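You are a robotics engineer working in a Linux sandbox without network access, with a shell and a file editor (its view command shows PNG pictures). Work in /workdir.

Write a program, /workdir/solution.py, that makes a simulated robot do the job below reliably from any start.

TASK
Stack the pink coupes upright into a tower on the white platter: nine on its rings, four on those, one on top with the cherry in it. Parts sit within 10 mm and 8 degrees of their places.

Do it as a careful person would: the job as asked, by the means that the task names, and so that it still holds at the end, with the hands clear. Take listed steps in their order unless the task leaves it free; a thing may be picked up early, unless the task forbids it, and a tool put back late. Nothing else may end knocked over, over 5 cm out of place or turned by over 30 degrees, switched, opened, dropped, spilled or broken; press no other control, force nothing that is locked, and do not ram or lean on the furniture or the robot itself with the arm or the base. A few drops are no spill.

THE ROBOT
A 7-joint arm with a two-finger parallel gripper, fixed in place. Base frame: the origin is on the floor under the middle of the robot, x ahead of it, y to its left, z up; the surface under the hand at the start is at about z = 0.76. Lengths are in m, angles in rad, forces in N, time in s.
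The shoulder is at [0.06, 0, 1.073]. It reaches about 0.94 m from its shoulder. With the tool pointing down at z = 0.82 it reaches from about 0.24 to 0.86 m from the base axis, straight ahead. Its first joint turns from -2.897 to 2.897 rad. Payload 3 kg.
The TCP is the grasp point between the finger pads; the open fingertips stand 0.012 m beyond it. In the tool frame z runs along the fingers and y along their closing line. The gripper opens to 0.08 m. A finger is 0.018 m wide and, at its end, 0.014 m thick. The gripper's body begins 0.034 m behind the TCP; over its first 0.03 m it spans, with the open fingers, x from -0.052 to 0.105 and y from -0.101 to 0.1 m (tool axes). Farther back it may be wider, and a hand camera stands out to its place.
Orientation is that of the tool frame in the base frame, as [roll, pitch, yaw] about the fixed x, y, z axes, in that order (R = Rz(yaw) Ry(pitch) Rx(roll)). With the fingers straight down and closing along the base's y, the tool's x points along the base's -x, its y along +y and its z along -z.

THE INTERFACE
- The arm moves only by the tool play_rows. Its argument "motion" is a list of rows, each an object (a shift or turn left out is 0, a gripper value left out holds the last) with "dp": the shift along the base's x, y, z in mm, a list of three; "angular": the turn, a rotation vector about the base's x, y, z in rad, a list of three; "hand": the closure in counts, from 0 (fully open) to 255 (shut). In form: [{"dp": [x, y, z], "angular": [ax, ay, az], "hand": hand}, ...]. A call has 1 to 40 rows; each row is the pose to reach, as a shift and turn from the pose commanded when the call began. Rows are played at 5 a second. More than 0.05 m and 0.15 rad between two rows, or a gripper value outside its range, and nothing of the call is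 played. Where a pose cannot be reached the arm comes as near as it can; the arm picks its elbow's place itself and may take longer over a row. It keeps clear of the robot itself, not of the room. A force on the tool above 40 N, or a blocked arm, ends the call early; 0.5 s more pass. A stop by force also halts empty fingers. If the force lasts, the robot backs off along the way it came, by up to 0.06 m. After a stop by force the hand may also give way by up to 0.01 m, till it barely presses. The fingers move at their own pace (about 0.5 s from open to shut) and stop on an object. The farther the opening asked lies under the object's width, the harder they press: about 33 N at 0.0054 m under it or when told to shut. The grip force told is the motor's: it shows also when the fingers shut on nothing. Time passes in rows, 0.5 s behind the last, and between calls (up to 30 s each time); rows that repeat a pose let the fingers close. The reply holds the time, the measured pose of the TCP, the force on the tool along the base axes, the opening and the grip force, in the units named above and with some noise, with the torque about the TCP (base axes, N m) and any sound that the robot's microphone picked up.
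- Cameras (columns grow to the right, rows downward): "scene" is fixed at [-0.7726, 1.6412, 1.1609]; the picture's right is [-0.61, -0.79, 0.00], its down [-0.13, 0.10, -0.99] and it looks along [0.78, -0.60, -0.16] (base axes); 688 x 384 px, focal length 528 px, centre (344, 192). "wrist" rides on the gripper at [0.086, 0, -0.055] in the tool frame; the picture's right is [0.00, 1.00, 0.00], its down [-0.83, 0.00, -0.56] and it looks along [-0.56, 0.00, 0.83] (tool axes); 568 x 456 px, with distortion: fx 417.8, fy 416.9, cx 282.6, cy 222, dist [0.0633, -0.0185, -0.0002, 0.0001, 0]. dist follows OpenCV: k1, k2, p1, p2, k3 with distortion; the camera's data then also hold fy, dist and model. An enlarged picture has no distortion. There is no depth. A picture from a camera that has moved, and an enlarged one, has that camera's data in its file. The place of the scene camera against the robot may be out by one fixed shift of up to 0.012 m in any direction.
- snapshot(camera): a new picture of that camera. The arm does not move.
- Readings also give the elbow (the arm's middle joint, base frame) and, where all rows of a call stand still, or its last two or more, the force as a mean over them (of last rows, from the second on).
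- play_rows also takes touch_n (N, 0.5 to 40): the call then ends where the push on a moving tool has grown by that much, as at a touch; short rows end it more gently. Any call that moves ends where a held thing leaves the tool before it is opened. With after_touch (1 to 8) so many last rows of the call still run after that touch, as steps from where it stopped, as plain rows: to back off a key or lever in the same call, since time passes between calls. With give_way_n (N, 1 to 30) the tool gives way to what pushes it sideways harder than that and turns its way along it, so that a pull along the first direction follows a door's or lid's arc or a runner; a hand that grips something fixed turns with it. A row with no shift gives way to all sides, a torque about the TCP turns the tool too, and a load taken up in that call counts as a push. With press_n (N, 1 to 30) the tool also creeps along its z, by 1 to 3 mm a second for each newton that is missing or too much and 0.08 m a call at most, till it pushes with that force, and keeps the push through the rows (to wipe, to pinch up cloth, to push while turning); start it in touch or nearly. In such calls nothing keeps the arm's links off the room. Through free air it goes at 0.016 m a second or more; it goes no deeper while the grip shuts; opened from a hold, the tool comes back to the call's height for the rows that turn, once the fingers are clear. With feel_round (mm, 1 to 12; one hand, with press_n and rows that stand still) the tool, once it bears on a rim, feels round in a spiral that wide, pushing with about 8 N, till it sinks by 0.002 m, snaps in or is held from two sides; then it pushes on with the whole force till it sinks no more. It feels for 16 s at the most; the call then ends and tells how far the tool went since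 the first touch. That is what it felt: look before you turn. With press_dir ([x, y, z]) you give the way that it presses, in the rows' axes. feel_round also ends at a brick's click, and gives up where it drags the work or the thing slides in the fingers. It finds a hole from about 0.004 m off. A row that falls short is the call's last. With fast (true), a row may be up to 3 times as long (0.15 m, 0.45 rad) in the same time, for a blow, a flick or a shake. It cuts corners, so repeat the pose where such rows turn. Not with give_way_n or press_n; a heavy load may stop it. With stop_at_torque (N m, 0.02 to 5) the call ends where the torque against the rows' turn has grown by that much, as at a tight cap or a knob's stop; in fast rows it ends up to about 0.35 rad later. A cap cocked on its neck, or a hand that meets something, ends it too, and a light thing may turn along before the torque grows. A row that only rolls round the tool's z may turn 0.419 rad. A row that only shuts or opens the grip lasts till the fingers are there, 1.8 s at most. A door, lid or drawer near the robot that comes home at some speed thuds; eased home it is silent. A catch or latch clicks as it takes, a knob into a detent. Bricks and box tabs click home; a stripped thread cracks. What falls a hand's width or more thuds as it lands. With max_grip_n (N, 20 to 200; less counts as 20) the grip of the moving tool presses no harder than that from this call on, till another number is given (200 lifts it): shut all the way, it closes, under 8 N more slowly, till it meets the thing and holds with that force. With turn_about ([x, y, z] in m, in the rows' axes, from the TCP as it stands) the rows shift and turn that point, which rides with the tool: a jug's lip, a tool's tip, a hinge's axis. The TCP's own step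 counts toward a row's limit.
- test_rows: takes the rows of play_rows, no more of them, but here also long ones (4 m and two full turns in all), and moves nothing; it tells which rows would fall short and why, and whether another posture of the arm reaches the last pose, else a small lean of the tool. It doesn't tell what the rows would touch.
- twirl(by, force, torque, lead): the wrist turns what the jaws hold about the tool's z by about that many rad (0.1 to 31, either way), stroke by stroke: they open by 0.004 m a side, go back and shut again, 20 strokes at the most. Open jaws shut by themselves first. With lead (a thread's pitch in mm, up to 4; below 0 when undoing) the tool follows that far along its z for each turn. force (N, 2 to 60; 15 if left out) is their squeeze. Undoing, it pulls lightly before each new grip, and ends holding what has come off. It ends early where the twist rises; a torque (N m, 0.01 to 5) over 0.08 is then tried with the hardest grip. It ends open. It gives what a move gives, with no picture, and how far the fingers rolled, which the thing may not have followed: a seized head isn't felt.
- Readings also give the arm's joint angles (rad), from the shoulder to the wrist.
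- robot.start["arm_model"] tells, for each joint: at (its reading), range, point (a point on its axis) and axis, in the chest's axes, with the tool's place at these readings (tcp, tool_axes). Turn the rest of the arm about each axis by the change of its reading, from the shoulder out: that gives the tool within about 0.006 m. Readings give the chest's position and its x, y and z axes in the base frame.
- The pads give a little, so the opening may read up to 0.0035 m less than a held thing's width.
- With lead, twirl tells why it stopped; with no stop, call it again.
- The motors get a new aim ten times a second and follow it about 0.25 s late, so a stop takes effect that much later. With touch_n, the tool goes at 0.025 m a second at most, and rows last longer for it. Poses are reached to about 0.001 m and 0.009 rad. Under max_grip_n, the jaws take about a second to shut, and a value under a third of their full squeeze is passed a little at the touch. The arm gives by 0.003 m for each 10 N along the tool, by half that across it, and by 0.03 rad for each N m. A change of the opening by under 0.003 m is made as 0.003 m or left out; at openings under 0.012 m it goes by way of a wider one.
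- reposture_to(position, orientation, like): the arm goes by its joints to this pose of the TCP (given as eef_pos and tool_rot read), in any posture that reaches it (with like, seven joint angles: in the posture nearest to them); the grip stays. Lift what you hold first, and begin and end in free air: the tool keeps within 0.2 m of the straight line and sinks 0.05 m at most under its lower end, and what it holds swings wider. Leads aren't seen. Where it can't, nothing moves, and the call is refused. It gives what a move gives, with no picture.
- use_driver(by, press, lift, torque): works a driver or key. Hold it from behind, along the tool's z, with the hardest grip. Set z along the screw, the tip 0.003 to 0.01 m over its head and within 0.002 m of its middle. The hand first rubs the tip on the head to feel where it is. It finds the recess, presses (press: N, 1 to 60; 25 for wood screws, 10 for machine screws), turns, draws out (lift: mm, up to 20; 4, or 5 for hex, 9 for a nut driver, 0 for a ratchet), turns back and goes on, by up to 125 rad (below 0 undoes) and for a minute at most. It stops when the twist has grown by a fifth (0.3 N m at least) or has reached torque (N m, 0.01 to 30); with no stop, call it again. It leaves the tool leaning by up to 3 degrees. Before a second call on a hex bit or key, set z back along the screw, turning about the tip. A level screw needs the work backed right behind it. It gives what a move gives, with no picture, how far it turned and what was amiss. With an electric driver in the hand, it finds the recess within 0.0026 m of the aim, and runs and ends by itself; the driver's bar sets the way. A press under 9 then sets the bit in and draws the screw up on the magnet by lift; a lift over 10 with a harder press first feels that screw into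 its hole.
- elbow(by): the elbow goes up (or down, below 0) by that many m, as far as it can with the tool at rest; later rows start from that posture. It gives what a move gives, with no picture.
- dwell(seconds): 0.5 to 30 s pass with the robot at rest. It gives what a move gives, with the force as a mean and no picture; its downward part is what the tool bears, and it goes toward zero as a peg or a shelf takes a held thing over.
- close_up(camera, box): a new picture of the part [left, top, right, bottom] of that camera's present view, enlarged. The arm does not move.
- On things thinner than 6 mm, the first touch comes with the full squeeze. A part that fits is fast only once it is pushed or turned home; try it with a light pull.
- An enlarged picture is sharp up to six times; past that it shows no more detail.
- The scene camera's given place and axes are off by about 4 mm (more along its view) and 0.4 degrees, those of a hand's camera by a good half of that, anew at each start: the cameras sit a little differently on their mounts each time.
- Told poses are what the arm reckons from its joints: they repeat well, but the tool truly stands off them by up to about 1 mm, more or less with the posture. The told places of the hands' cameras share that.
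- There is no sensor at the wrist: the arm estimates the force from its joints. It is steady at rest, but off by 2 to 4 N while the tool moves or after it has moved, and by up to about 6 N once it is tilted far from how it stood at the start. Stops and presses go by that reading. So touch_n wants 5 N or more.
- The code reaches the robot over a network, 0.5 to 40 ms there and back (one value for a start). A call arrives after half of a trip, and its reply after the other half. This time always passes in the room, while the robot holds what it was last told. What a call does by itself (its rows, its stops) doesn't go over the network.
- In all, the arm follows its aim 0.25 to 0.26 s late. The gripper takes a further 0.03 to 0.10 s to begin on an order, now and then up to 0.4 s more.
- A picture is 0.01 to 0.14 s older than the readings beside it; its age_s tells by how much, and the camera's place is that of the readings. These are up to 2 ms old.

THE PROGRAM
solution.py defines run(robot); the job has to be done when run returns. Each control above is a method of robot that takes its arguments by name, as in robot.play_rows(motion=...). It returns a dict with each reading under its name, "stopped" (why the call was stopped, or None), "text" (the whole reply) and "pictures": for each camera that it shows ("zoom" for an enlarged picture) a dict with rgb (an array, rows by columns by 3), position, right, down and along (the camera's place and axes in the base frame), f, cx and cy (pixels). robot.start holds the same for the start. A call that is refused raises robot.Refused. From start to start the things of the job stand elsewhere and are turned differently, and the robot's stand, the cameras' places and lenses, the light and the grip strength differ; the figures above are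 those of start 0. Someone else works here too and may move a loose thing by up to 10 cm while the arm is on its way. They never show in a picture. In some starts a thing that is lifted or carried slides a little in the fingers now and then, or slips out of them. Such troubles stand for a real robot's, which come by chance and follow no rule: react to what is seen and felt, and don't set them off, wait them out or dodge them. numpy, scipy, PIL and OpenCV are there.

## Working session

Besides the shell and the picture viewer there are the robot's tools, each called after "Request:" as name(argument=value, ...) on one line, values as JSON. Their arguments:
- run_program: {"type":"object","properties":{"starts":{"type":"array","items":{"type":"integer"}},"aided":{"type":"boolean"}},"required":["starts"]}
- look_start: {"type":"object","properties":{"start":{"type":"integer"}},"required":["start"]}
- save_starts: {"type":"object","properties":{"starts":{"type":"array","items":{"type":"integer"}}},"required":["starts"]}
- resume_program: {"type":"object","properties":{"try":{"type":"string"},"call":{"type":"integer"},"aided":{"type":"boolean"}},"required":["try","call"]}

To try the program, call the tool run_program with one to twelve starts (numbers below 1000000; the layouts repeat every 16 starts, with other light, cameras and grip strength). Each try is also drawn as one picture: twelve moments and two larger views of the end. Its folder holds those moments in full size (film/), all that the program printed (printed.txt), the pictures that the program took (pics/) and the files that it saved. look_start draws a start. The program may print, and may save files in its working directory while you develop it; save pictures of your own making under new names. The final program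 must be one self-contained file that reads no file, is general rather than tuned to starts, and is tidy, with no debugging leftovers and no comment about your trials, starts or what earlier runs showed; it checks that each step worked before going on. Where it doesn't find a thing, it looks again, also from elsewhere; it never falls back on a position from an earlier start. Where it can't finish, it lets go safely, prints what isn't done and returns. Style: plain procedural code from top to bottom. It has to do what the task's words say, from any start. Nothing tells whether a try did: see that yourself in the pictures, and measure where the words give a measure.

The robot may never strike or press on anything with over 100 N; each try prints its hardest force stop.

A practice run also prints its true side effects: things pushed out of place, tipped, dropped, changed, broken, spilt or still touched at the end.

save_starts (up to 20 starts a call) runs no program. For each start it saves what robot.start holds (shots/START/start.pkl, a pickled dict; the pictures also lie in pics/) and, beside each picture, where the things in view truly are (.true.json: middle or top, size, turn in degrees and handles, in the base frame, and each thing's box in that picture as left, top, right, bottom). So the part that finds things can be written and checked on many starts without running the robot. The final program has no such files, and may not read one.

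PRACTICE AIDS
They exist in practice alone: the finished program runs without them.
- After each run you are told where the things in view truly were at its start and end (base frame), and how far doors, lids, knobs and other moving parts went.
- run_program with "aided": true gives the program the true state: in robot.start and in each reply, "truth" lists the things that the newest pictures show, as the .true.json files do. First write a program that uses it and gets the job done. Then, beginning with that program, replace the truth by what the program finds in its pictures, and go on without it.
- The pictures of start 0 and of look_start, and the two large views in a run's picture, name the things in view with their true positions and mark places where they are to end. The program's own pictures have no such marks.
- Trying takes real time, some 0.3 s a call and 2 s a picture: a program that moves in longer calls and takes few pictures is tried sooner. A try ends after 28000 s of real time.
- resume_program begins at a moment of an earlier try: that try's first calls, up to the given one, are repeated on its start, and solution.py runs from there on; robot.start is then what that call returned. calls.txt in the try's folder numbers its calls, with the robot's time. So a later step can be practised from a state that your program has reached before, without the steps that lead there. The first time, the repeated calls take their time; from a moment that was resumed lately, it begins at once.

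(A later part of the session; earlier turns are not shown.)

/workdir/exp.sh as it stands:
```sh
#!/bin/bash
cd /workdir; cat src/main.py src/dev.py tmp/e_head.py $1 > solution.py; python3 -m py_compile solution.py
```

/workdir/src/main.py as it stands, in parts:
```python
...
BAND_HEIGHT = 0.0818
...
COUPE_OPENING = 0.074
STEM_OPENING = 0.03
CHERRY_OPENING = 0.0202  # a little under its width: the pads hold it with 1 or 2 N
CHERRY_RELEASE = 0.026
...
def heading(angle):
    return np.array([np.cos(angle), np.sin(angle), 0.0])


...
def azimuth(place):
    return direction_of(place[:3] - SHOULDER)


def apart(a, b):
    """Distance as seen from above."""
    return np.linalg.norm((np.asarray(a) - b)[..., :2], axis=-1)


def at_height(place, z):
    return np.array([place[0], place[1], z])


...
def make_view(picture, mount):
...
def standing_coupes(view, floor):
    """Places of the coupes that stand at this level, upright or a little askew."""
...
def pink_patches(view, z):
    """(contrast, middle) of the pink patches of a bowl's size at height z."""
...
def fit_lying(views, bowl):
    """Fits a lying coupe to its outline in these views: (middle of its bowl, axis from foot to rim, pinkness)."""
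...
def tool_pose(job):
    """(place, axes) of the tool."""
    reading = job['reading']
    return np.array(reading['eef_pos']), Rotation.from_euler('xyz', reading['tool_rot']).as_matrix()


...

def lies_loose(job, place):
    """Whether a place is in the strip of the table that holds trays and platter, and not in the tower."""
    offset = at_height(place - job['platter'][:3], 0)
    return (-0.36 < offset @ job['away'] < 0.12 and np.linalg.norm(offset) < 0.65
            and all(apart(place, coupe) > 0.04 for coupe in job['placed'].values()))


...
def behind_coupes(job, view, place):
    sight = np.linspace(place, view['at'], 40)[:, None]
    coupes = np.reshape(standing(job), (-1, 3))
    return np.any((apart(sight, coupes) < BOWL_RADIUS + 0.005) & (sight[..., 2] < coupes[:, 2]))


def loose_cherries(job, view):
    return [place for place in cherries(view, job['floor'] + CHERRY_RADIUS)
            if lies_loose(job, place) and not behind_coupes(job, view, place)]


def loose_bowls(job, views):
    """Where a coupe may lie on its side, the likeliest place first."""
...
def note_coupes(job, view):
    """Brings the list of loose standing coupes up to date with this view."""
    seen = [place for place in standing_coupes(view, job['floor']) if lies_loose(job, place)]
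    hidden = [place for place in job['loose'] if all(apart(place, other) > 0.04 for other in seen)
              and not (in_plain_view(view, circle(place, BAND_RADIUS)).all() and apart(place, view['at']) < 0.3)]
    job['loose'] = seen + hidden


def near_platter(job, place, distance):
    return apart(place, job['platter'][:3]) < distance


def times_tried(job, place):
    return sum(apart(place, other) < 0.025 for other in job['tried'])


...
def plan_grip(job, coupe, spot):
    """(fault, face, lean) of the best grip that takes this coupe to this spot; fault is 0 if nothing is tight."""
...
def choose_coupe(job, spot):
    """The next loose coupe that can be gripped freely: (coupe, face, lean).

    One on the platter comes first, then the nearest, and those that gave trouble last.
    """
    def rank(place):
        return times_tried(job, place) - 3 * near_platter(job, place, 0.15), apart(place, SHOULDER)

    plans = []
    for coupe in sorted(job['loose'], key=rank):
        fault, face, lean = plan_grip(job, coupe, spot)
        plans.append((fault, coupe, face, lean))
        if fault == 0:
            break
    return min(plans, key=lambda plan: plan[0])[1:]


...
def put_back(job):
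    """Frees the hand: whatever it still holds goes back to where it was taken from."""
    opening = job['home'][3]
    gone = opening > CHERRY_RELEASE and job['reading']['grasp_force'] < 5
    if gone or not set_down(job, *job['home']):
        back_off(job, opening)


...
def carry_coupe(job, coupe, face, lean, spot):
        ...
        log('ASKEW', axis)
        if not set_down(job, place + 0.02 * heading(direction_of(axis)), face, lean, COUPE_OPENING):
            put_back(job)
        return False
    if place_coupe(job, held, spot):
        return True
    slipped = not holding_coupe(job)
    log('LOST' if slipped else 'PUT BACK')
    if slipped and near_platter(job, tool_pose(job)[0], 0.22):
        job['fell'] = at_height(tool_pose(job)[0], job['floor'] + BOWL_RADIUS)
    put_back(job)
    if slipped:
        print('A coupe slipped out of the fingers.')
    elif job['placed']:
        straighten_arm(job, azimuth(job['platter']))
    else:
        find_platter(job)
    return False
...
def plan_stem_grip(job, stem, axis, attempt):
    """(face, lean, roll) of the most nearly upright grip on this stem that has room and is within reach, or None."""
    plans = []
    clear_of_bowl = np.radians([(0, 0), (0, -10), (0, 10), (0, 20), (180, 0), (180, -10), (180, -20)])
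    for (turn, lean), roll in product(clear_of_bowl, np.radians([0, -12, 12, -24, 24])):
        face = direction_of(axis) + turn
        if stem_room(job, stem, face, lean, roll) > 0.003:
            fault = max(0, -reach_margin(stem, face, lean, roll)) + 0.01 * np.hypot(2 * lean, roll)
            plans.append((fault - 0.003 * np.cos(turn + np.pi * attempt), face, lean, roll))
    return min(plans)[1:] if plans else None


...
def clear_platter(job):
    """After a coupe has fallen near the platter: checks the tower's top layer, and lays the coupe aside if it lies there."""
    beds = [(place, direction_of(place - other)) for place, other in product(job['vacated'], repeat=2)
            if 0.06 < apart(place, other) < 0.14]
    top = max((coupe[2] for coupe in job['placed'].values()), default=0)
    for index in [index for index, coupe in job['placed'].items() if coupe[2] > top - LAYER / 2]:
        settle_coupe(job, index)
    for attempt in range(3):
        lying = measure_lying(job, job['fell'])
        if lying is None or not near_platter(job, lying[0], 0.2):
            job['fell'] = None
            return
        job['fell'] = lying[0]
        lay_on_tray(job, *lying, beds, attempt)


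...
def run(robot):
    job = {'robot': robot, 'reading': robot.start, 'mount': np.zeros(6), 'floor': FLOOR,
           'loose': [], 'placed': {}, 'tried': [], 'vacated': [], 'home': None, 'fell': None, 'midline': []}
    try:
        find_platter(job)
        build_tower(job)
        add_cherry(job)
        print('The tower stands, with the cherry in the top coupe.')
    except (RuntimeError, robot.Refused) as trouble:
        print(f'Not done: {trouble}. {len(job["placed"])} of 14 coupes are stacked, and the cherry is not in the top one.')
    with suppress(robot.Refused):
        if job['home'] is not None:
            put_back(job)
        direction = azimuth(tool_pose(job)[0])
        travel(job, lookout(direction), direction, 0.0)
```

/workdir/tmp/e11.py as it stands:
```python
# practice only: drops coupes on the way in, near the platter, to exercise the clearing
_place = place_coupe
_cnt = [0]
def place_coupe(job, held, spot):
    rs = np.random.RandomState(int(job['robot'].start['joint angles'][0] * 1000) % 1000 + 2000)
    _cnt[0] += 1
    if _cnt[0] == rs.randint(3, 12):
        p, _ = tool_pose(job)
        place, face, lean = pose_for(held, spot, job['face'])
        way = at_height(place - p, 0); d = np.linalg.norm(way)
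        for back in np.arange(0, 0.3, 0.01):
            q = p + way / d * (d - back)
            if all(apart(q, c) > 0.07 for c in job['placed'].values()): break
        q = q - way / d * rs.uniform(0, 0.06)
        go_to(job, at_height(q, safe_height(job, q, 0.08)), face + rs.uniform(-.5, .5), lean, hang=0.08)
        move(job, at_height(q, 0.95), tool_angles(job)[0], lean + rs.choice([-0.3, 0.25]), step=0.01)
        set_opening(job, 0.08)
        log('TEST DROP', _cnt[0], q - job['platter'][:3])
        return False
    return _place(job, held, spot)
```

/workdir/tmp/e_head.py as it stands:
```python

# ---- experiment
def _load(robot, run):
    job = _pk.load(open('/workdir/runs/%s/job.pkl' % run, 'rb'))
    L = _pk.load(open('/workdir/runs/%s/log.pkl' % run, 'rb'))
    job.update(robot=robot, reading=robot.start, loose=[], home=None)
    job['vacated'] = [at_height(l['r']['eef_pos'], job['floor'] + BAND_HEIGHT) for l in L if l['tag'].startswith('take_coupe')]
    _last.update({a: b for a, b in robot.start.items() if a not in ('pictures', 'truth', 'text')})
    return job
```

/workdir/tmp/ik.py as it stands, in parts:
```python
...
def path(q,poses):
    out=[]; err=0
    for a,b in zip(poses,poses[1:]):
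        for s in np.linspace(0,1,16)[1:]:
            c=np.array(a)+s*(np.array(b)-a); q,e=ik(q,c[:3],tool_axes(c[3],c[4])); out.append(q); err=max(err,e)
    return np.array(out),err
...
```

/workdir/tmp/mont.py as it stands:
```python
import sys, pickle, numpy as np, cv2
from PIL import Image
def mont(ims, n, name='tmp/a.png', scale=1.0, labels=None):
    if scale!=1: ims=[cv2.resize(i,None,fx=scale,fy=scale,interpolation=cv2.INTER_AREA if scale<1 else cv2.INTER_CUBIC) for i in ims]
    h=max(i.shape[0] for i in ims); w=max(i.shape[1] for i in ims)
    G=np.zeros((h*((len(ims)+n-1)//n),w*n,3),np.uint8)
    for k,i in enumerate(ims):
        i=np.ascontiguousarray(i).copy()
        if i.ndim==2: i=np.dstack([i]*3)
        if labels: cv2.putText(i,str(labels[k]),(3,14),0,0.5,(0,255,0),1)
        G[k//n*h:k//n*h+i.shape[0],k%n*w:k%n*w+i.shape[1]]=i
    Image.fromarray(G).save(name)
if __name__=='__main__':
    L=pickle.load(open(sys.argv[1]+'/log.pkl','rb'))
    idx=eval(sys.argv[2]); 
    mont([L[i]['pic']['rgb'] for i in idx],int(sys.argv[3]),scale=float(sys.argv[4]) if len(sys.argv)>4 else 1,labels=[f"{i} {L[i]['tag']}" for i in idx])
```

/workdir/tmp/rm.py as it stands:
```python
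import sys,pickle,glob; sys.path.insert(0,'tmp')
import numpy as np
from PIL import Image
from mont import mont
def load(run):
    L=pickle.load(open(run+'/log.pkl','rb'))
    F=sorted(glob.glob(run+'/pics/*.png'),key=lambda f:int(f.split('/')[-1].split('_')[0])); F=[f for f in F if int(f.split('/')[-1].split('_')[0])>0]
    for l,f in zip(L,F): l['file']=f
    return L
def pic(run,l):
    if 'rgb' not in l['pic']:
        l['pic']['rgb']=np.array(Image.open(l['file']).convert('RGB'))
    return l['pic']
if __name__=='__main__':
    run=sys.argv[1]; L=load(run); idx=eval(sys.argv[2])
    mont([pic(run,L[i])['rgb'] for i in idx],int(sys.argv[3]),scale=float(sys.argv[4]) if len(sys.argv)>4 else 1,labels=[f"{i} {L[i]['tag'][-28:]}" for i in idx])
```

```bash
cd /workdir; for s in 100 105 106 108 110; do echo == $s; grep "^## " runs/026_start$s/log.txt | grep -v "placed\|held\|STRAIGHT\|centre\|cherry\|in coupe" | sed 's/array//g; s/np.float64//g' | cut -c1-130 | head -9; done; echo == 101; grep -A400 "TEST DROP" runs/026_start101/log.txt | grep "^## \|STOP" | sed -E 's/ q\[[^]]*\]//; s/array//g' | cut -c1-200 | head -40; grep "TEST DROP" -A110 runs/026_start101/log.txt | grep " pic " | head -34 | cut -c1-70 | paste - -
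```

```text
== 100
## felt 0.5629 0.7648
## TEST DROP 10 [-0.137 -0.118  0.076]
## LOST
## lying [(([ 0.397, -0.514,  0.791]), ([-0.53 ,  0.847,  0.044]), ([0.054, 0.171, 0.054]))]
## lying [(([ 0.438, -0.576,  0.791]), ([ 0.567, -0.82 ,  0.079]), ([0.02 , 0.117, 0.157]))]
## lying [(([ 0.438, -0.576,  0.791]), ([ 0.56 , -0.822,  0.105]), ([0.052, 0.098, 0.159]))]
## bed (([ 0.708, -0.018,  0.796]), (2.1227229679047337), (0.0)) 0.1079
## lying [(([ 0.442, -0.572,  0.791]), ([ 0.584, -0.809,  0.075]), ([0.006, 0.117, 0.16 ]))]
## lying [(([ 0.442, -0.573,  0.791]), ([ 0.572, -0.817,  0.073]), ([0.043, 0.107, 0.153]))]
== 105
## felt 0.4235 0.7649
## TEST DROP 8 [-0.024 -0.073  0.077]
## LOST
## lying []
== 106
## felt 2.2249 0.7651
## TEST DROP 3 [-0.014 -0.019  0.075]
## LOST
## lying []
== 108
## felt 0.8277 0.7651
## TEST DROP 6 [-0.027 -0.063  0.076]
## LOST
## lying [(([0.333, 0.407, 0.8  ]), ([-0.429, -0.896,  0.11 ]), ([0.16 , 0.191, 0.196])), (([0.357, 0.464, 0.79 ]), ([ 0.22 , -0.9
## bed (([0.491, 0.271, 0.796]), (5.97040836759914), (0.0)) 0.1145
## stem 0.0068 29.4 [64.4  0.   0. ]
## lying [(([0.395, 0.399, 0.789]), ([-0.756, -0.653,  0.045]), ([0.045, 0.048, 0.038]))]
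## lying [(([0.449, 0.285, 0.796]), ([-0.95 ,  0.308,  0.057]), ([0.166, 0.231, 0.268])), (([0.518, 0.262, 0.791]), ([ 0.945, -0.3
## bed (([0.087, 0.711, 0.796]), (3.678062431520659), (0.0)) 0.1142
== 110
## felt 1.4188 0.7653
## TEST DROP 11 [-0.148  0.083  0.076]
## LOST
## lying [(([0.126, 0.734, 0.795]), ([-0.61 ,  0.79 ,  0.056]), ([0.175, 0.209, 0.294])), (([0.166, 0.679, 0.796]), ([ 0.573, -0.8
## lying [(([0.128, 0.736, 0.795]), ([-0.603,  0.797,  0.03 ]), ([0.145, 0.192, 0.313]))]
## bed (([0.09 , 0.773, 0.796]), (3.6738303208503194), (0.0)) 0.1051
## stem 0.0068 35.0 [127.131   0.      0.   ]
## lying [(([0.057, 0.747, 0.795]), ([-0.856, -0.515,  0.046]), ([0.197, 0.266, 0.285]))]
== 101
## TEST DROP 8 [ 0.06  -0.068  0.077]
## LOST
## placed 0 [ 0.345  0.176 -0.202] 1
## placed 1 [ 0.374 -0.553 -0.203] 1
## placed 2 [ 0.429  2.168 -0.386] 1
## placed 3 [-0.146  0.649 -0.364] 1
## placed 4 [-0.851  0.685 -0.255] 1
## placed 5 [-0.251  0.5   -0.117] 1
## lying [(([0.401, 0.403, 0.791]), ([-0.808, -0.588,  0.04 ]), ([0.039, 0.033, 0.036]))]
## held [ 0.769 -0.623  0.442] [-0.067 -0.182  0.013] 0.625
223 place_coupe<place_coupe<carry_coupe t369.2 p[0.414, 0.5057, 0.9262] F[-0.5, -0.8, 0.6] w0.0615 g18.1 STOP stopped in row 7: the force on the tool changed by as much as was asked; the commanded pos
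## PUT BACK
## held [ 0.053 -0.249 -0.02 ] [-0.071  0.057  0.013] 0.5833
246 place_coupe<place_coupe<carry_coupe t414.5 p[0.414, 0.5058, 0.926] F[-1.2, -0.6, 0.3] w0.0594 g18.8 STOP stopped in row 7: the force on the tool changed by as much as was asked; the commanded pos 
## PUT BACK
## held [0.373 0.047 0.314] [-0.095  0.168  0.019] 0.5556
269 place_coupe<place_coupe<carry_coupe t457.6 p[0.4137, 0.5048, 0.9254] F[-0.8, -2.0, 0.8] w0.0594 g18.1 STOP stopped in row 7: the force on the tool changed by as much as was asked; the commanded po
## PUT BACK
288 travel<go_to<place_coupe t493.2 p[-0.0113, 0.6996, 0.9318] F[-0.8, 0.0, -3.8] w0.0429 g0.1 STOP stopped in row 7: the held thing left the tool; the commanded pose is now the measured one 
## LOST
## held [-0.291 -0.599  0.458] [-0.01   0.15   0.002] 0.5556
304 place_coupe<place_coupe<carry_coupe t516.9 p[0.4142, 0.5041, 0.9254] F[-1.5, -0.8, 1.4] w0.0603 g18.1 STOP stopped in row 7: the force on the tool changed by as much as was asked; the commanded po
## PUT BACK
## held [0.491 0.187 0.309] [-0.416  0.427  0.079] 0.5556
327 place_coupe<place_coupe<carry_coupe t562.5 p[0.414, 0.506, 0.9251] F[0.4, -1.7, 1.2] w0.0592 g18.3 STOP stopped in row 7: the force on the tool changed by as much as was asked; the commanded pos 
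## PUT BACK
## held [ 0.118 -0.089  0.726] [-0.467  0.551  0.084] 0.5556
350 place_coupe<place_coupe<carry_coupe t610.6 p[0.4135, 0.5055, 0.9256] F[-0.6, -0.4, 0.7] w0.0609 g17.9 STOP stopped in row 7: the force on the tool changed by as much as was asked; the commanded po
## PUT BACK
## held [-0.263 -0.073  0.604] [ 0.23   0.633 -0.044] 0.5694
373 place_coupe<place_coupe<carry_coupe t657.6 p[0.4132, 0.5052, 0.9257] F[-0.5, -1.8, 1.9] w0.0592 g18.2 STOP stopped in row 7: the force on the tool changed by as much as was asked; the commanded po
## PUT BACK
## held [ 0.131 -0.154  0.548] [-0.156  0.029  0.029] 0.5694
396 place_coupe<place_coupe<carry_coupe t700.6 p[0.4135, 0.5052, 0.926] F[-0.7, -0.9, 1.8] w0.0594 g18.5 STOP stopped in row 7: the force on the tool changed by as much as was asked; the commanded pos
## PUT BACK
## held [ 0.034 -0.199  0.124] [-0.448  0.361  0.083] 0.5972
419 place_coupe<place_coupe<carry_coupe t745.1 p[0.4138, 0.5052, 0.9259] F[-0.8, 0.0, 0.4] w0.0594 g17.9 STOP stopped in row 7: the force on the tool changed by as much as was asked; the commanded pos
## PUT BACK
## held [-0.335 -1.28  -0.043] [-0.048 -0.084  0.009] 0.5694
442 place_coupe<place_coupe<carry_coupe t790.6 p[0.4141, 0.5053, 0.9252] F[-2.5, -0.7, 1.7] w0.06 g18.1 STOP stopped in row 7: the force on the tool changed by as much as was asked; the commanded pos 
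193 pic 52 look_from<look_at_coupe<coupe_at	195 pic 53 look_from<look_at_coupe<coupe_at
197 pic 54 look_from<look_at_coupe<coupe_at	199 pic 55 look_from<look_at_coupe<coupe_at
201 pic 56 look_from<look_at_coupe<coupe_at	203 pic 57 look_from<look_at_coupe<coupe_at
205 pic 58 measure_lying<clear_platter	207 pic 59 measure_lying<clear_platter
209 pic 60 measure_lying<clear_platter	211 pic 61 look_from<look_at_coupe<stack_coupe
215 pic 62 look_from<take_coupe<carry_coupe	217 pic 63 take_coupe<carry_coupe<stack_coupe
221 pic 64 check_held<place_coupe<place_coupe	234 pic 65 look_from<look_at_coupe<stack_coupe
238 pic 66 look_from<take_coupe<carry_coupe	240 pic 67 take_coupe<carry_coupe<stack_coupe
244 pic 68 check_held<place_coupe<place_coupe	257 pic 69 look_from<look_at_coupe<stack_coupe
261 pic 70 look_from<take_coupe<carry_coupe	263 pic 71 take_coupe<carry_coupe<stack_coupe
267 pic 72 check_held<place_coupe<place_coupe	280 pic 73 look_from<look_at_coupe<stack_coupe
284 pic 74 look_from<take_coupe<carry_coupe	
```

```bash
cd /workdir && python3 - <<'EOF'
import sys; sys.path.insert(0,'/workdir/tmp'); sys.path.insert(0,'/workdir/src')
import numpy as np, pickle, main as m
from rm import *
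run='runs/026_start101'; L=load(run); j=pickle.load(open(run+'/job.pkl','rb'))
for i in range(55,62):
    v=m.make_view(pic(run,L[i]), j['mount'])
    print(i, [p.round(3).tolist() for p in m.standing_coupes(v,j['floor']) if m.apart(p,[.417,.51,0])<.03])
j['loose']=[]
print(m.plan_grip(j,np.array([.417,.51,.847]),j['spots'][6]), j['spots'][6])
mont([pic(run,L[i])['rgb'] for i in (57,59,64)]+[pic('',l)['rgb'] for l in [l for l in load('runs/026_start100') if 'measure_lying' in l['tag']][3:6]],3,scale=.7)
EOF
grep "^## \|STOP" runs/026_start100/log.txt | grep -v "placed\|held \[\|STRAIGHT\|centre\|cherry\|in coupe" | sed -E 's/ q\[[^]]*\]//; s/array//g; s/np.float64//g' | cut -c1-160 | tail -n +4 | head -30
```

```text
55 [[0.416, 0.509, 0.847]]
56 [[0.416, 0.509, 0.847]]
57 []
58 [[0.416, 0.509, 0.847]]
59 [[0.416, 0.509, 0.847]]
60 [[0.416, 0.509, 0.847]]
61 []
(np.float64(0.007677531734576784), np.float64(0.08740573640852323), np.float64(0.3490658503988659)) [0.41402437 0.50371379 0.84719147]
## LOST
## lying [(([ 0.397, -0.514,  0.791]), ([-0.53 ,  0.847,  0.044]), ([0.054, 0.171, 0.054]))]
## lying [(([ 0.438, -0.576,  0.791]), ([ 0.567, -0.82 ,  0.079]), ([0.02 , 0.117, 0.157]))]
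## lying [(([ 0.438, -0.576,  0.791]), ([ 0.56 , -0.822,  0.105]), ([0.052, 0.098, 0.159]))]
## bed (([ 0.708, -0.018,  0.796]), (2.1227229679047337), (0.0)) 0.1079
413 lay_on_tray<right_coupe t687.8 p[0.4153, -0.5419, 0.8115] F[-0.4, -1.0, 1.1] w0.0307 g0.1 STOP stopped in row 13: the force on the tool changed by as much a
## lying [(([ 0.442, -0.572,  0.791]), ([ 0.584, -0.809,  0.075]), ([0.006, 0.117, 0.16 ]))]
## lying [(([ 0.442, -0.573,  0.791]), ([ 0.572, -0.817,  0.073]), ([0.043, 0.107, 0.153]))]
## bed (([ 0.708, -0.018,  0.796]), (5.264315621494527), (0.0)) 0.1079
463 lay_on_tray<right_coupe t780.4 p[0.4183, -0.5379, 0.8117] F[0.8, -0.1, -2.1] w0.03 g0.0 STOP stopped in row 12: the force on the tool changed by as much as 
## lying [(([ 0.442, -0.573,  0.79 ]), ([ 0.578, -0.813,  0.067]), ([0.01 , 0.118, 0.158]))]
## lying [(([ 0.442, -0.573,  0.79 ]), ([ 0.569, -0.819,  0.076]), ([0.042, 0.105, 0.154]))]
## bed (([ 0.708, -0.018,  0.796]), (2.1227229679047337), (0.0)) 0.1079
513 lay_on_tray<right_coupe t872.0 p[0.4185, -0.5381, 0.8109] F[0.5, 0.7, -0.7] w0.0304 g0.0 STOP stopped in row 13: the force on the tool changed by as much as
## lying [(([ 0.443, -0.573,  0.79 ]), ([ 0.59 , -0.802,  0.089]), ([0.042, 0.101, 0.155]))]
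## bed (([ 0.708, -0.018,  0.796]), (5.264315621494527), (0.0)) 0.1079
## stem 0.0069 29.5 [126.357   0.      0.   ]
## lying [(([0.682, 0.013, 0.793]), ([-0.528,  0.849,  0.003]), ([0.169, 0.215, 0.249]))]
```

View /workdir/tmp/a.png

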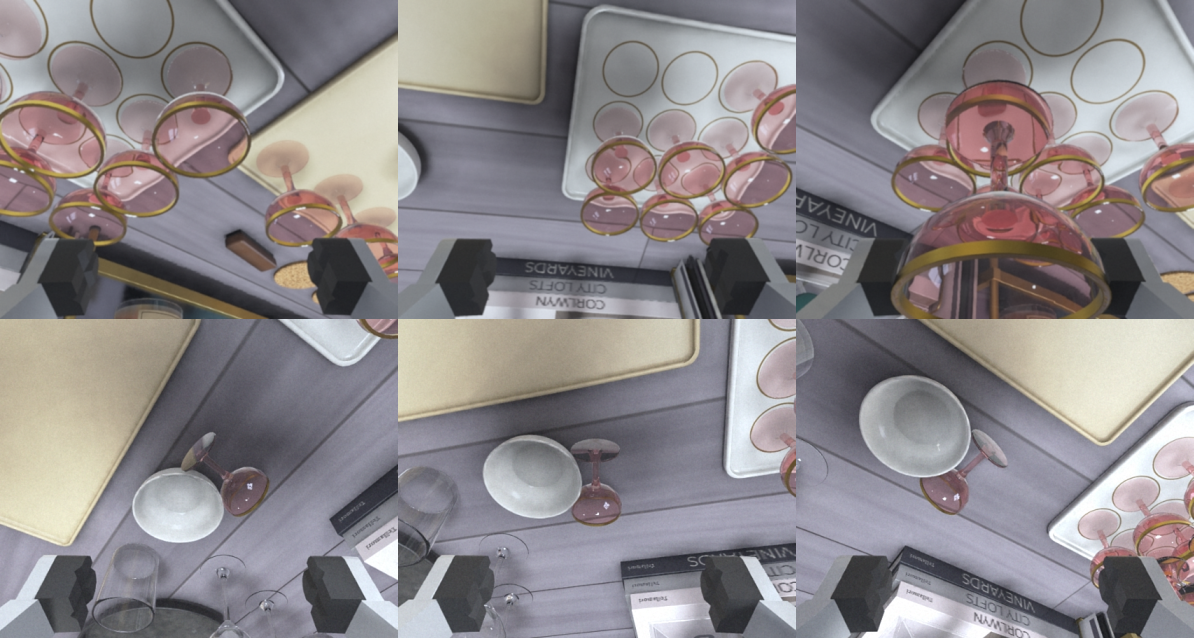

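```bash
cd /workdir && python3 - <<'EOF'
s = open('src/main.py').read()
def rep(a, b, n=1):
    global s
    assert s.count(a) == n, (a, s.count(a))
    s = s.replace(a, b)
rep('''        plans.append((fault, coupe, face, lean))
        if fault == 0:
            break
''', '''        if fault == 0 or rank(coupe)[0] < 0:
            return coupe, face, lean
        plans.append((fault, coupe, face, lean))
''')
rep('''    """The next loose coupe that can be gripped freely: (coupe, face, lean).

    One on the platter comes first, then the nearest, and those that gave trouble last.
    """''', '''    """The coupe to take next: (coupe, face, lean).

    A stray on the platter comes first, then the nearest that can be gripped freely; those that gave trouble come last.
    """''')
rep('''    if slipped and near_platter(job, tool_pose(job)[0], 0.22):
''', '''    if near_platter(job, tool_pose(job)[0], 0.22):
''')
s = s.replace("job['fell']", "job['mishap']").replace("'fell': None", "'mishap': None")
rep('''After a coupe has fallen near the platter: checks the tower's top layer, and lays the coupe aside if it lies there.''',
    '''After a mishap near the platter: checks the tower's top layer, and lays aside a coupe that lies in the way.''')
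rep('STEM_OPENING = 0.03\n', 'STEM_OPENING = 0.024\n')
rep('gone = opening > CHERRY_RELEASE and', 'gone = opening != CHERRY_RELEASE and')
rep('''    """(face, lean, roll) of the most nearly upright grip on this stem that has room and is within reach, or None."""
    plans = []
''', '''    """(face, lean, roll) of a grip on this stem that has room and is within reach, or None. Each attempt prefers another."""
    plans = []
    best_turn, best_roll = np.pi * attempt, (0, 0.4, -0.4)[attempt % 3]
''')
rep('''0.01 * np.hypot(2 * lean, roll)
            plans.append((fault - 0.003 * np.cos(turn + np.pi * attempt), face, lean, roll))''',
    '''0.01 * np.hypot(2 * lean, roll - best_roll)
            plans.append((fault - 0.003 * np.cos(turn - best_turn), face, lean, roll))''')
open('src/main.py', 'w').write(s)
EOF
./exp.sh tmp/e11.py
```

```text
(no output)
```

Request:
run_program(starts=[101,107,109,111], aided=true)

```text
start 101: the program ran to its end; ended at 665 s after 414 calls; force stops 0; side effects: none; picture: runs/027_start101/film.png
truly, at the start (base frame, m): white platter middle [0.368, 0.553, 0.767], turned -47.0 degrees; pink coupe glass middle [-0.074, 0.763, 0.807], turned -45.0 degrees; pink coupe glass middle [-0.012, 0.701, 0.807], turned -45.0 degrees; pink coupe glass middle [0.05, 0.639, 0.807], turned -45.0 degrees; pink coupe glass middle [0.127, 0.573, 0.807], turned -98.0 degrees; pink coupe glass middle [0.056, 0.769, 0.807], turned -45.0 degrees; pink coupe glass middle [0.118, 0.706, 0.807], turned -45.0 degrees; pink coupe glass middle [0.19, 0.654, 0.807], turned -105.0 degrees; pink coupe glass middle [0.455, 0.234, 0.807], turned -45.0 degrees; pink coupe glass middle [0.517, 0.172, 0.807], turned -45.0 degrees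; pink coupe glass middle [0.579, 0.11, 0.807], turned -45.0 degrees; pink coupe glass middle [0.448, 0.353, 0.807], turned -170.0 degrees; pink coupe glass middle [0.523, 0.302, 0.807], turned -45.0 degrees; pink coupe glass middle [0.585, 0.24, 0.807], turned -45.0 degrees; pink coupe glass middle [0.647, 0.177, 0.807], turned -45.0 degrees; cocktail cherry middle [0.392, 0.296, 0.776], turned -45.0 degrees
truly, at the end (base frame, m): white platter middle [0.369, 0.552, 0.767], turned -47.0 degrees; pink coupe glass middle [0.368, 0.553, 0.976], turned -57.0 degrees; pink coupe glass middle [0.415, 0.552, 0.892], turned -52.0 degrees; pink coupe glass middle [0.366, 0.46, 0.807], turned -48.0 degrees; pink coupe glass middle [0.275, 0.557, 0.807], turned -93.0 degrees; pink coupe glass middle [0.367, 0.507, 0.892], turned -48.0 degrees; pink coupe glass middle [0.321, 0.555, 0.892], turned -42.0 degrees; pink coupe glass middle [0.37, 0.6, 0.892], turned -106.0 degrees; pink coupe glass middle [0.371, 0.646, 0.807], turned 32.0 degrees; pink coupe glass middle [0.323, 0.601, 0.807], turned 5.0 degrees; pink coupe glass middle [0.461, 0.551, 0.807], turned 31.0 degrees; pink coupe glass middle [0.416, 0.598, 0.807], turned -104.0 degrees; pink coupe glass middle [0.369, 0.556, 0.807], turned 35.0 degrees; pink coupe glass middle [0.414, 0.505, 0.807], turned 34.0 degrees; pink coupe glass middle [0.32, 0.508, 0.807], turned 116.0 degrees; cocktail cherry middle [0.368, 0.552, 1.0], turned -25.0 degrees
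A coupe slipped out of the fingers.
The tower stands, with the cherry in the top coupe.

start 107: the program ran to its end; ended at 923 s after 524 calls; force stops 0; side effects: none; picture: runs/027_start107/film.png
truly, at the start (base frame, m): white platter middle [0.328, 0.588, 0.767], turned -48.0 degrees; pink coupe glass middle [-0.11, 0.798, 0.807], turned -45.0 degrees; pink coupe glass middle [-0.047, 0.736, 0.807], turned -45.0 degrees; pink coupe glass middle [0.015, 0.674, 0.807], turned -45.0 degrees; pink coupe glass middle [0.077, 0.612, 0.807], turned -45.0 degrees; pink coupe glass middle [0.021, 0.804, 0.807], turned -45.0 degrees; pink coupe glass middle [0.083, 0.742, 0.807], turned -45.0 degrees; pink coupe glass middle [0.145, 0.68, 0.807], turned -45.0 degrees; pink coupe glass middle [0.408, 0.281, 0.807], turned -114.0 degrees; pink coupe glass middle [0.486, 0.211, 0.807], turned -44.0 degrees; pink coupe glass middle [0.55, 0.15, 0.807], turned -44.0 degrees; pink coupe glass middle [0.425, 0.402, 0.807], turned -44.0 degrees; pink coupe glass middle [0.489, 0.341, 0.807], turned -44.0 degrees; pink coupe glass middle [0.552, 0.28, 0.807], turned -44.0 degrees; pink coupe glass middle [0.616, 0.219, 0.807], turned -44.0 degrees; cocktail cherry middle [0.359, 0.332, 0.776], turned -44.0 degrees
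truly, at the end (base frame, m): white platter middle [0.328, 0.588, 0.767], turned -48.0 degrees; pink coupe glass middle [0.282, 0.59, 0.892], turned -61.0 degrees; pink coupe glass middle [0.33, 0.636, 0.892], turned -56.0 degrees; pink coupe glass middle [0.372, 0.54, 0.807], turned -52.0 degrees; pink coupe glass middle [0.326, 0.542, 0.892], turned -46.0 degrees; pink coupe glass middle [0.376, 0.585, 0.892], turned -50.0 degrees; pink coupe glass middle [0.324, 0.495, 0.807], turned -46.0 degrees; pink coupe glass middle [0.279, 0.544, 0.807], turned -41.0 degrees; pink coupe glass middle [0.333, 0.682, 0.807], turned -66.0 degrees; pink coupe glass middle [0.379, 0.633, 0.807], turned 32.0 degrees; pink coupe glass middle [0.285, 0.637, 0.807], turned 27.0 degrees; pink coupe glass middle [0.328, 0.587, 0.976], turned -76.0 degrees; pink coupe glass middle [0.42, 0.585, 0.807], turned 36.0 degrees; pink coupe glass middle [0.329, 0.589, 0.807], turned 34.0 degrees; pink coupe glass middle [0.235, 0.595, 0.807], turned 22.0 degrees; cocktail cherry middle [0.328, 0.587, 1.0], turned -28.0 degrees
A coupe slipped out of the fingers.
The tower stands, with the cherry in the top coupe.

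start 109: the program ran to its end; ended at 848 s after 496 calls; force stops 0; side effects: none; picture: runs/027_start109/film.png
truly, at the start (base frame, m): white platter middle [0.303, 0.563, 0.767], turned -47.0 degrees; pink coupe glass middle [-0.104, 0.809, 0.807], turned -45.0 degrees; pink coupe glass middle [-0.041, 0.747, 0.807], turned -45.0 degrees; pink coupe glass middle [0.021, 0.685, 0.807], turned -45.0 degrees; pink coupe glass middle [0.084, 0.623, 0.807], turned -45.0 degrees; pink coupe glass middle [0.008, 0.838, 0.807], turned -178.0 degrees; pink coupe glass middle [0.089, 0.754, 0.807], turned -45.0 degrees; pink coupe glass middle [0.152, 0.692, 0.807], turned -45.0 degrees; pink coupe glass middle [0.412, 0.274, 0.807], turned -65.0 degrees; pink coupe glass middle [0.475, 0.197, 0.807], turned -45.0 degrees; pink coupe glass middle [0.537, 0.135, 0.807], turned -45.0 degrees; pink coupe glass middle [0.417, 0.389, 0.807], turned -45.0 degrees; pink coupe glass middle [0.479, 0.327, 0.807], turned -45.0 degrees; pink coupe glass middle [0.542, 0.265, 0.807], turned -45.0 degrees; pink coupe glass middle [0.605, 0.204, 0.807], turned -45.0 degrees; cocktail cherry middle [0.37, 0.333, 0.775], turned 10.0 degrees
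truly, at the end (base frame, m): white platter middle [0.303, 0.563, 0.767], turned -47.0 degrees; pink coupe glass middle [0.257, 0.566, 0.892], turned -59.0 degrees; pink coupe glass middle [0.305, 0.61, 0.892], turned -54.0 degrees; pink coupe glass middle [0.254, 0.52, 0.807], turned -50.0 degrees; pink coupe glass middle [0.348, 0.515, 0.807], turned -45.0 degrees; pink coupe glass middle [0.302, 0.517, 0.892], turned 165.0 degrees; pink coupe glass middle [0.35, 0.562, 0.892], turned -46.0 degrees; pink coupe glass middle [0.3, 0.471, 0.807], turned -40.0 degrees; pink coupe glass middle [0.307, 0.657, 0.807], turned -16.0 degrees; pink coupe glass middle [0.352, 0.609, 0.807], turned 33.0 degrees; pink coupe glass middle [0.259, 0.614, 0.807], turned 27.0 degrees; pink coupe glass middle [0.397, 0.559, 0.807], turned -35.0 degrees; pink coupe glass middle [0.303, 0.564, 0.807], turned 35.0 degrees; pink coupe glass middle [0.303, 0.565, 0.976], turned 68.0 degrees; pink coupe glass middle [0.211, 0.569, 0.807], turned 22.0 degrees; cocktail cherry middle [0.302, 0.565, 1.0], turned 44.0 degrees
A coupe slipped out of the fingers.
The tower stands, with the cherry in the top coupe.

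start 111: the program ran to its end; ended at 669 s after 401 calls; force stops 0; side effects: none; picture: runs/027_start111/film.png
truly, at the start (base frame, m): white platter middle [0.689, 0.156, 0.767], turned -97.0 degrees; pink coupe glass middle [0.487, 0.642, 0.807], turned -90.0 degrees; pink coupe glass middle [0.487, 0.554, 0.807], turned -90.0 degrees; pink coupe glass middle [0.487, 0.466, 0.807], turned -90.0 degrees; pink coupe glass middle [0.487, 0.378, 0.807], turned -90.0 degrees; pink coupe glass middle [0.579, 0.586, 0.807], turned 6.0 degrees; pink coupe glass middle [0.583, 0.466, 0.807], turned -90.0 degrees; pink coupe glass middle [0.583, 0.378, 0.807], turned -90.0 degrees; pink coupe glass middle [0.502, -0.13, 0.807], turned -90.0 degrees; pink coupe glass middle [0.503, -0.218, 0.807], turned -90.0 degrees; pink coupe glass middle [0.503, -0.306, 0.807], turned -90.0 degrees; pink coupe glass middle [0.614, -0.04, 0.807], turned 10.0 degrees; pink coupe glass middle [0.598, -0.13, 0.807], turned -90.0 degrees; pink coupe glass middle [0.599, -0.218, 0.807], turned -90.0 degrees; pink coupe glass middle [0.599, -0.306, 0.807], turned -90.0 degrees; cocktail cherry middle [0.518, -0.018, 0.775], turned 140.0 degrees
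truly, at the end (base frame, m): white platter middle [0.69, 0.155, 0.767], turned -96.0 degrees; pink coupe glass middle [0.663, 0.193, 0.892], turned -108.0 degrees; pink coupe glass middle [0.604, 0.278, 0.792], turned -113.0 degrees; pink coupe glass middle [0.616, 0.097, 0.807], turned -99.0 degrees; pink coupe glass middle [0.637, 0.221, 0.807], turned -105.0 degrees; pink coupe glass middle [0.653, 0.127, 0.892], turned -5.0 degrees; pink coupe glass middle [0.719, 0.12, 0.892], turned -94.0 degrees; pink coupe glass middle [0.726, 0.186, 0.892], turned -87.0 degrees; pink coupe glass middle [0.763, 0.214, 0.807], turned -15.0 degrees; pink coupe glass middle [0.755, 0.148, 0.807], turned -15.0 degrees; pink coupe glass middle [0.698, 0.221, 0.807], turned -16.0 degrees; pink coupe glass middle [0.69, 0.156, 0.807], turned 52.0 degrees; pink coupe glass middle [0.747, 0.082, 0.807], turned -13.0 degrees; pink coupe glass middle [0.683, 0.09, 0.807], turned -14.0 degrees; pink coupe glass middle [0.625, 0.161, 0.807], turned -24.0 degrees; cocktail cherry middle [0.518, -0.018, 0.775], turned 140.0 degrees
A coupe slipped out of the fingers.
Not done: no further coupe was found. 13 of 14 coupes are stacked, and the cherry is not in the top one.
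```

```bash
cd /workdir; grep -A300 "TEST DROP" runs/027_start111/log.txt | grep "^## \|STOP" | grep -v "held \[" | sed -E 's/ q\[[^]]*\]//; s/array//g' | cut -c1-220 | head -20; python3 - <<'EOF'
import sys; sys.path.insert(0,'/workdir/tmp'); sys.path.insert(0,'/workdir/src')
import numpy as np, pickle, main as m
from rm import *
run='runs/027_start111'; L=load(run); j=pickle.load(open(run+'/job.pkl','rb'))
I=[i for i,l in enumerate(L) if 'measure_lying' in l['tag']][:3]
S=[i for i,l in enumerate(L) if 'survey' in l['tag']][-15:]
for i in I+S:
    v=m.make_view(pic(run,L[i]), j['mount'])
    print(i, [(round(c,2),p[:2].round(3).tolist(), bool(m.behind_coupes(j,v,p))) for c,p in m.pink_patches(v,.793) if m.apart(p,[.604,.278,0])<.07], end='; ')
mont([pic(run,L[i])['rgb'] for i in I+[S[0],S[1],S[7]]],3,scale=.7)
EOF
```

```text
## TEST DROP 11 [-0.083  0.175  0.077]
## LOST
## placed 9 [-0.043  0.787 -0.179] 1
## lying []
## placed 10 [0.108 0.452 0.087] 1
## placed 11 [1.789 0.844 0.042] 1
## placed 12 [-0.578  0.694 -0.424] 1
## lying []
## lying []
## lying []
## lying []
## lying []
75 [(np.float64(0.17), [0.62, 0.26], True)]; 76 [(np.float64(0.14), [0.622, 0.257], True)]; 77 [(np.float64(0.14), [0.645, 0.225], True)]; 96 [(np.float64(0.14), [0.62, 0.261], True)]; 97 [(np.float64(0.15), [0.619, 0.263], False)]; 98 [(np.float64(0.15), [0.631, 0.269], True)]; 99 []; 100 []; 101 []; 102 [(np.float64(0.14), [0.626, 0.262], True)]; 103 [(np.float64(0.15), [0.621, 0.257], True)]; 104 []; 105 []; 106 [(np.float64(0.08), [0.57, 0.3], False)]; 107 [(np.float64(0.12), [0.62, 0.263], False)]; 108 [(np.float64(0.13), [0.625, 0.264], True)]; 109 []; 110 []; 
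```

View /workdir/tmp/a.png

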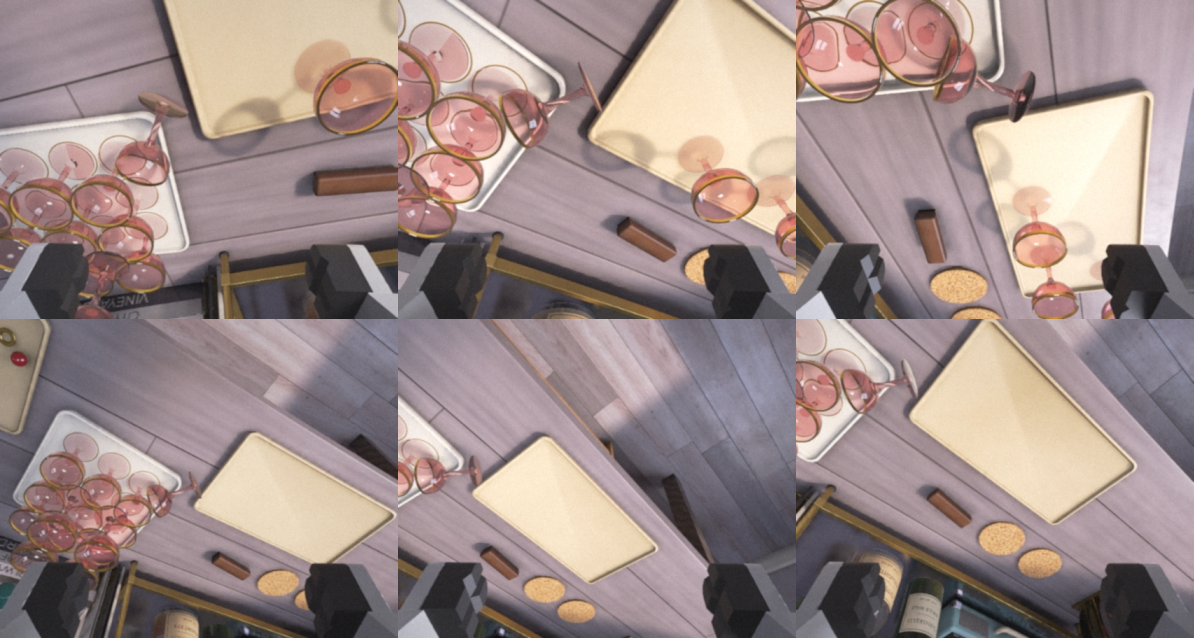

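```bash
cd /workdir && cp src/main.py src/main_v5.py && python3 - <<'EOF'
s = open('src/main.py').read()
def rep(a, b, n=1):
    global s
    assert s.count(a) == n, (a, s.count(a))
    s = s.replace(a, b)
a = s.index('def lies_loose'); b = s.index('def loose_cherries')
s = s[:a] + '''def on_table(job, place):
    """Whether a place is in the strip of the table that holds trays and platter."""
    offset = at_height(place - job['platter'][:3], 0)
    return -0.36 < offset @ job['away'] < 0.14 and np.linalg.norm(offset) < 0.65


def near_platter(job, place, distance):
    return apart(place, job['platter'][:3]) < distance


def standing(job):
    return job['loose'] + list(job['placed'].values())


def behind_coupes(job, view, place):
    """Whether the line of sight through this place meets the bowl or the foot of a standing coupe."""
    slope = (view['at'] - place) / (view['at'][2] - place[2])
    return any(apart(place + (coupe[2] - depth - place[2]) * slope, coupe) < radius for coupe in standing(job)
               for depth, radius in ((0, 0.033), (0.018, 0.029), (0.032, 0.015), (BAND_HEIGHT, 0.028)))


''' + s[b:]
rep('''def near_platter(job, place, distance):
    return apart(place, job['platter'][:3]) < distance


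def times_tried''', 'def times_tried')
rep('''    seen = [place for place in standing_coupes(view, job['floor']) if lies_loose(job, place)]
''', '''    seen = [place for place in standing_coupes(view, job['floor'])
            if on_table(job, place) and all(apart(place, coupe) > 0.04 for coupe in job['placed'].values())]
''')
rep('lies_loose(', 'on_table(', 2)
open('src/main.py', 'w').write(s)
EOF
cat > tmp/ly.py <<'EOF'
import sys; sys.path.insert(0,'/workdir/tmp'); sys.path.insert(0,'/workdir/src')
import numpy as np, pickle, glob, main as m
from rm import *
from multiprocessing import Pool
def one(run):
    L=load(run); j=pickle.load(open(run+'/job.pkl','rb')); out=[]
    I=[i for i,l in enumerate(L) if 'measure_lying' in l['tag']]
    for k in list(range(0,len(I),3))[:6]:
        ls=[L[i] for i in I[k:k+3]]
        T={}
        for l in ls:
            for t in l['truth']:
                if 'coupe' in t['name']: T[tuple(np.round(t['centre'],2))]=t
        st=[np.array(t['centre'])+[0,0,.04] for t in T.values() if t['tilt']<20]
        ly=[np.array(t['centre']) for t in T.values() if t['tilt']>=20]
        j['placed']={}; j['loose']=st
        V=[m.make_view(pic(run,l),j['mount']) for l in ls]
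        p=np.array(ls[1]['r']['eef_pos']); c=p+.07*m.heading(m.azimuth(p))
        F=[m.fit_lying(V,b) for b in m.loose_bowls(j,V)[:4] if m.apart(b,c)<.1]
        F.sort(key=lambda f:-f[2].sum())
        near=[q for q in ly if m.apart(q,c)<.13]
        out.append(f"{run[5:]} {I[k]} true {len(near)} " + ' | '.join(f"{f[2].round(2)} err {min([m.apart(f[0]-.026*f[1],q) for q in ly],default=9)*1000:.0f}" for f in F))
    return out
if __name__=='__main__':
    with Pool(4) as P:
        for o in P.map(one, sorted(glob.glob('runs/02[67]_start*'))): 
            for x in o: print(x)
EOF
timeout 550 python3 tmp/ly.py
```

```text
026_start100 76 true 0 [0.05 0.17 0.05] err 20
026_start100 123 true 1 [0.02 0.12 0.16] err 1
026_start100 126 true 1 [0.05 0.1  0.16] err 2
026_start100 144 true 1 [0.01 0.11 0.16] err 3
026_start100 147 true 1 [0.04 0.11 0.15] err 2
026_start100 165 true 1 [0.01 0.12 0.15] err 2
026_start101 58 true 0 [0.04 0.03 0.04] err 9000
026_start101 307 true 0 
026_start105 63 true 0 
026_start106 29 true 0 
026_start108 50 true 1 [0.16 0.19 0.2 ] err 2 | [0.05 0.01 0.11] err 60
026_start108 53 true 0 [0.05 0.05 0.04] err 153
026_start108 119 true 1 [0.17 0.23 0.27] err 2 | [0.18 0.22 0.1 ] err 19
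026_start108 122 true 1 [0.16 0.22 0.26] err 2
026_start110 76 true 1 [0.17 0.21 0.29] err 1 | [0.15 0.24 0.09] err 16
026_start110 112 true 1 [0.15 0.19 0.31] err 1
026_start110 115 true 1 [0.2  0.27 0.29] err 1
027_start101 64 true 0 
027_start107 35 true 1 
027_start107 66 true 1 [0.12 0.18 0.25] err 1 | [0.17 0.17 0.05] err 22
027_start107 69 true 0 
027_start107 129 true 1 [0.15 0.2  0.25] err 1 | [0.17 0.19 0.06] err 20
027_start107 132 true 1 [0.18 0.22 0.26] err 1
027_start109 51 true 1 [0.12 0.19 0.23] err 1 | [0.25 0.11 0.08] err 12
027_start109 54 true 0 
027_start109 123 true 1 [0.19 0.26 0.28] err 1 | [0.14 0.25 0.1 ] err 21
027_start109 126 true 1 [0.19 0.25 0.28] err 1 | [0.18 0.23 0.11] err 19
027_start111 75 true 1 [0.05 0.14 0.19] err 2
027_start111 111 true 0 
027_start111 114 true 0 
027_start111 117 true 0 
027_start111 120 true 0 
027_start111 123 true 0 
```

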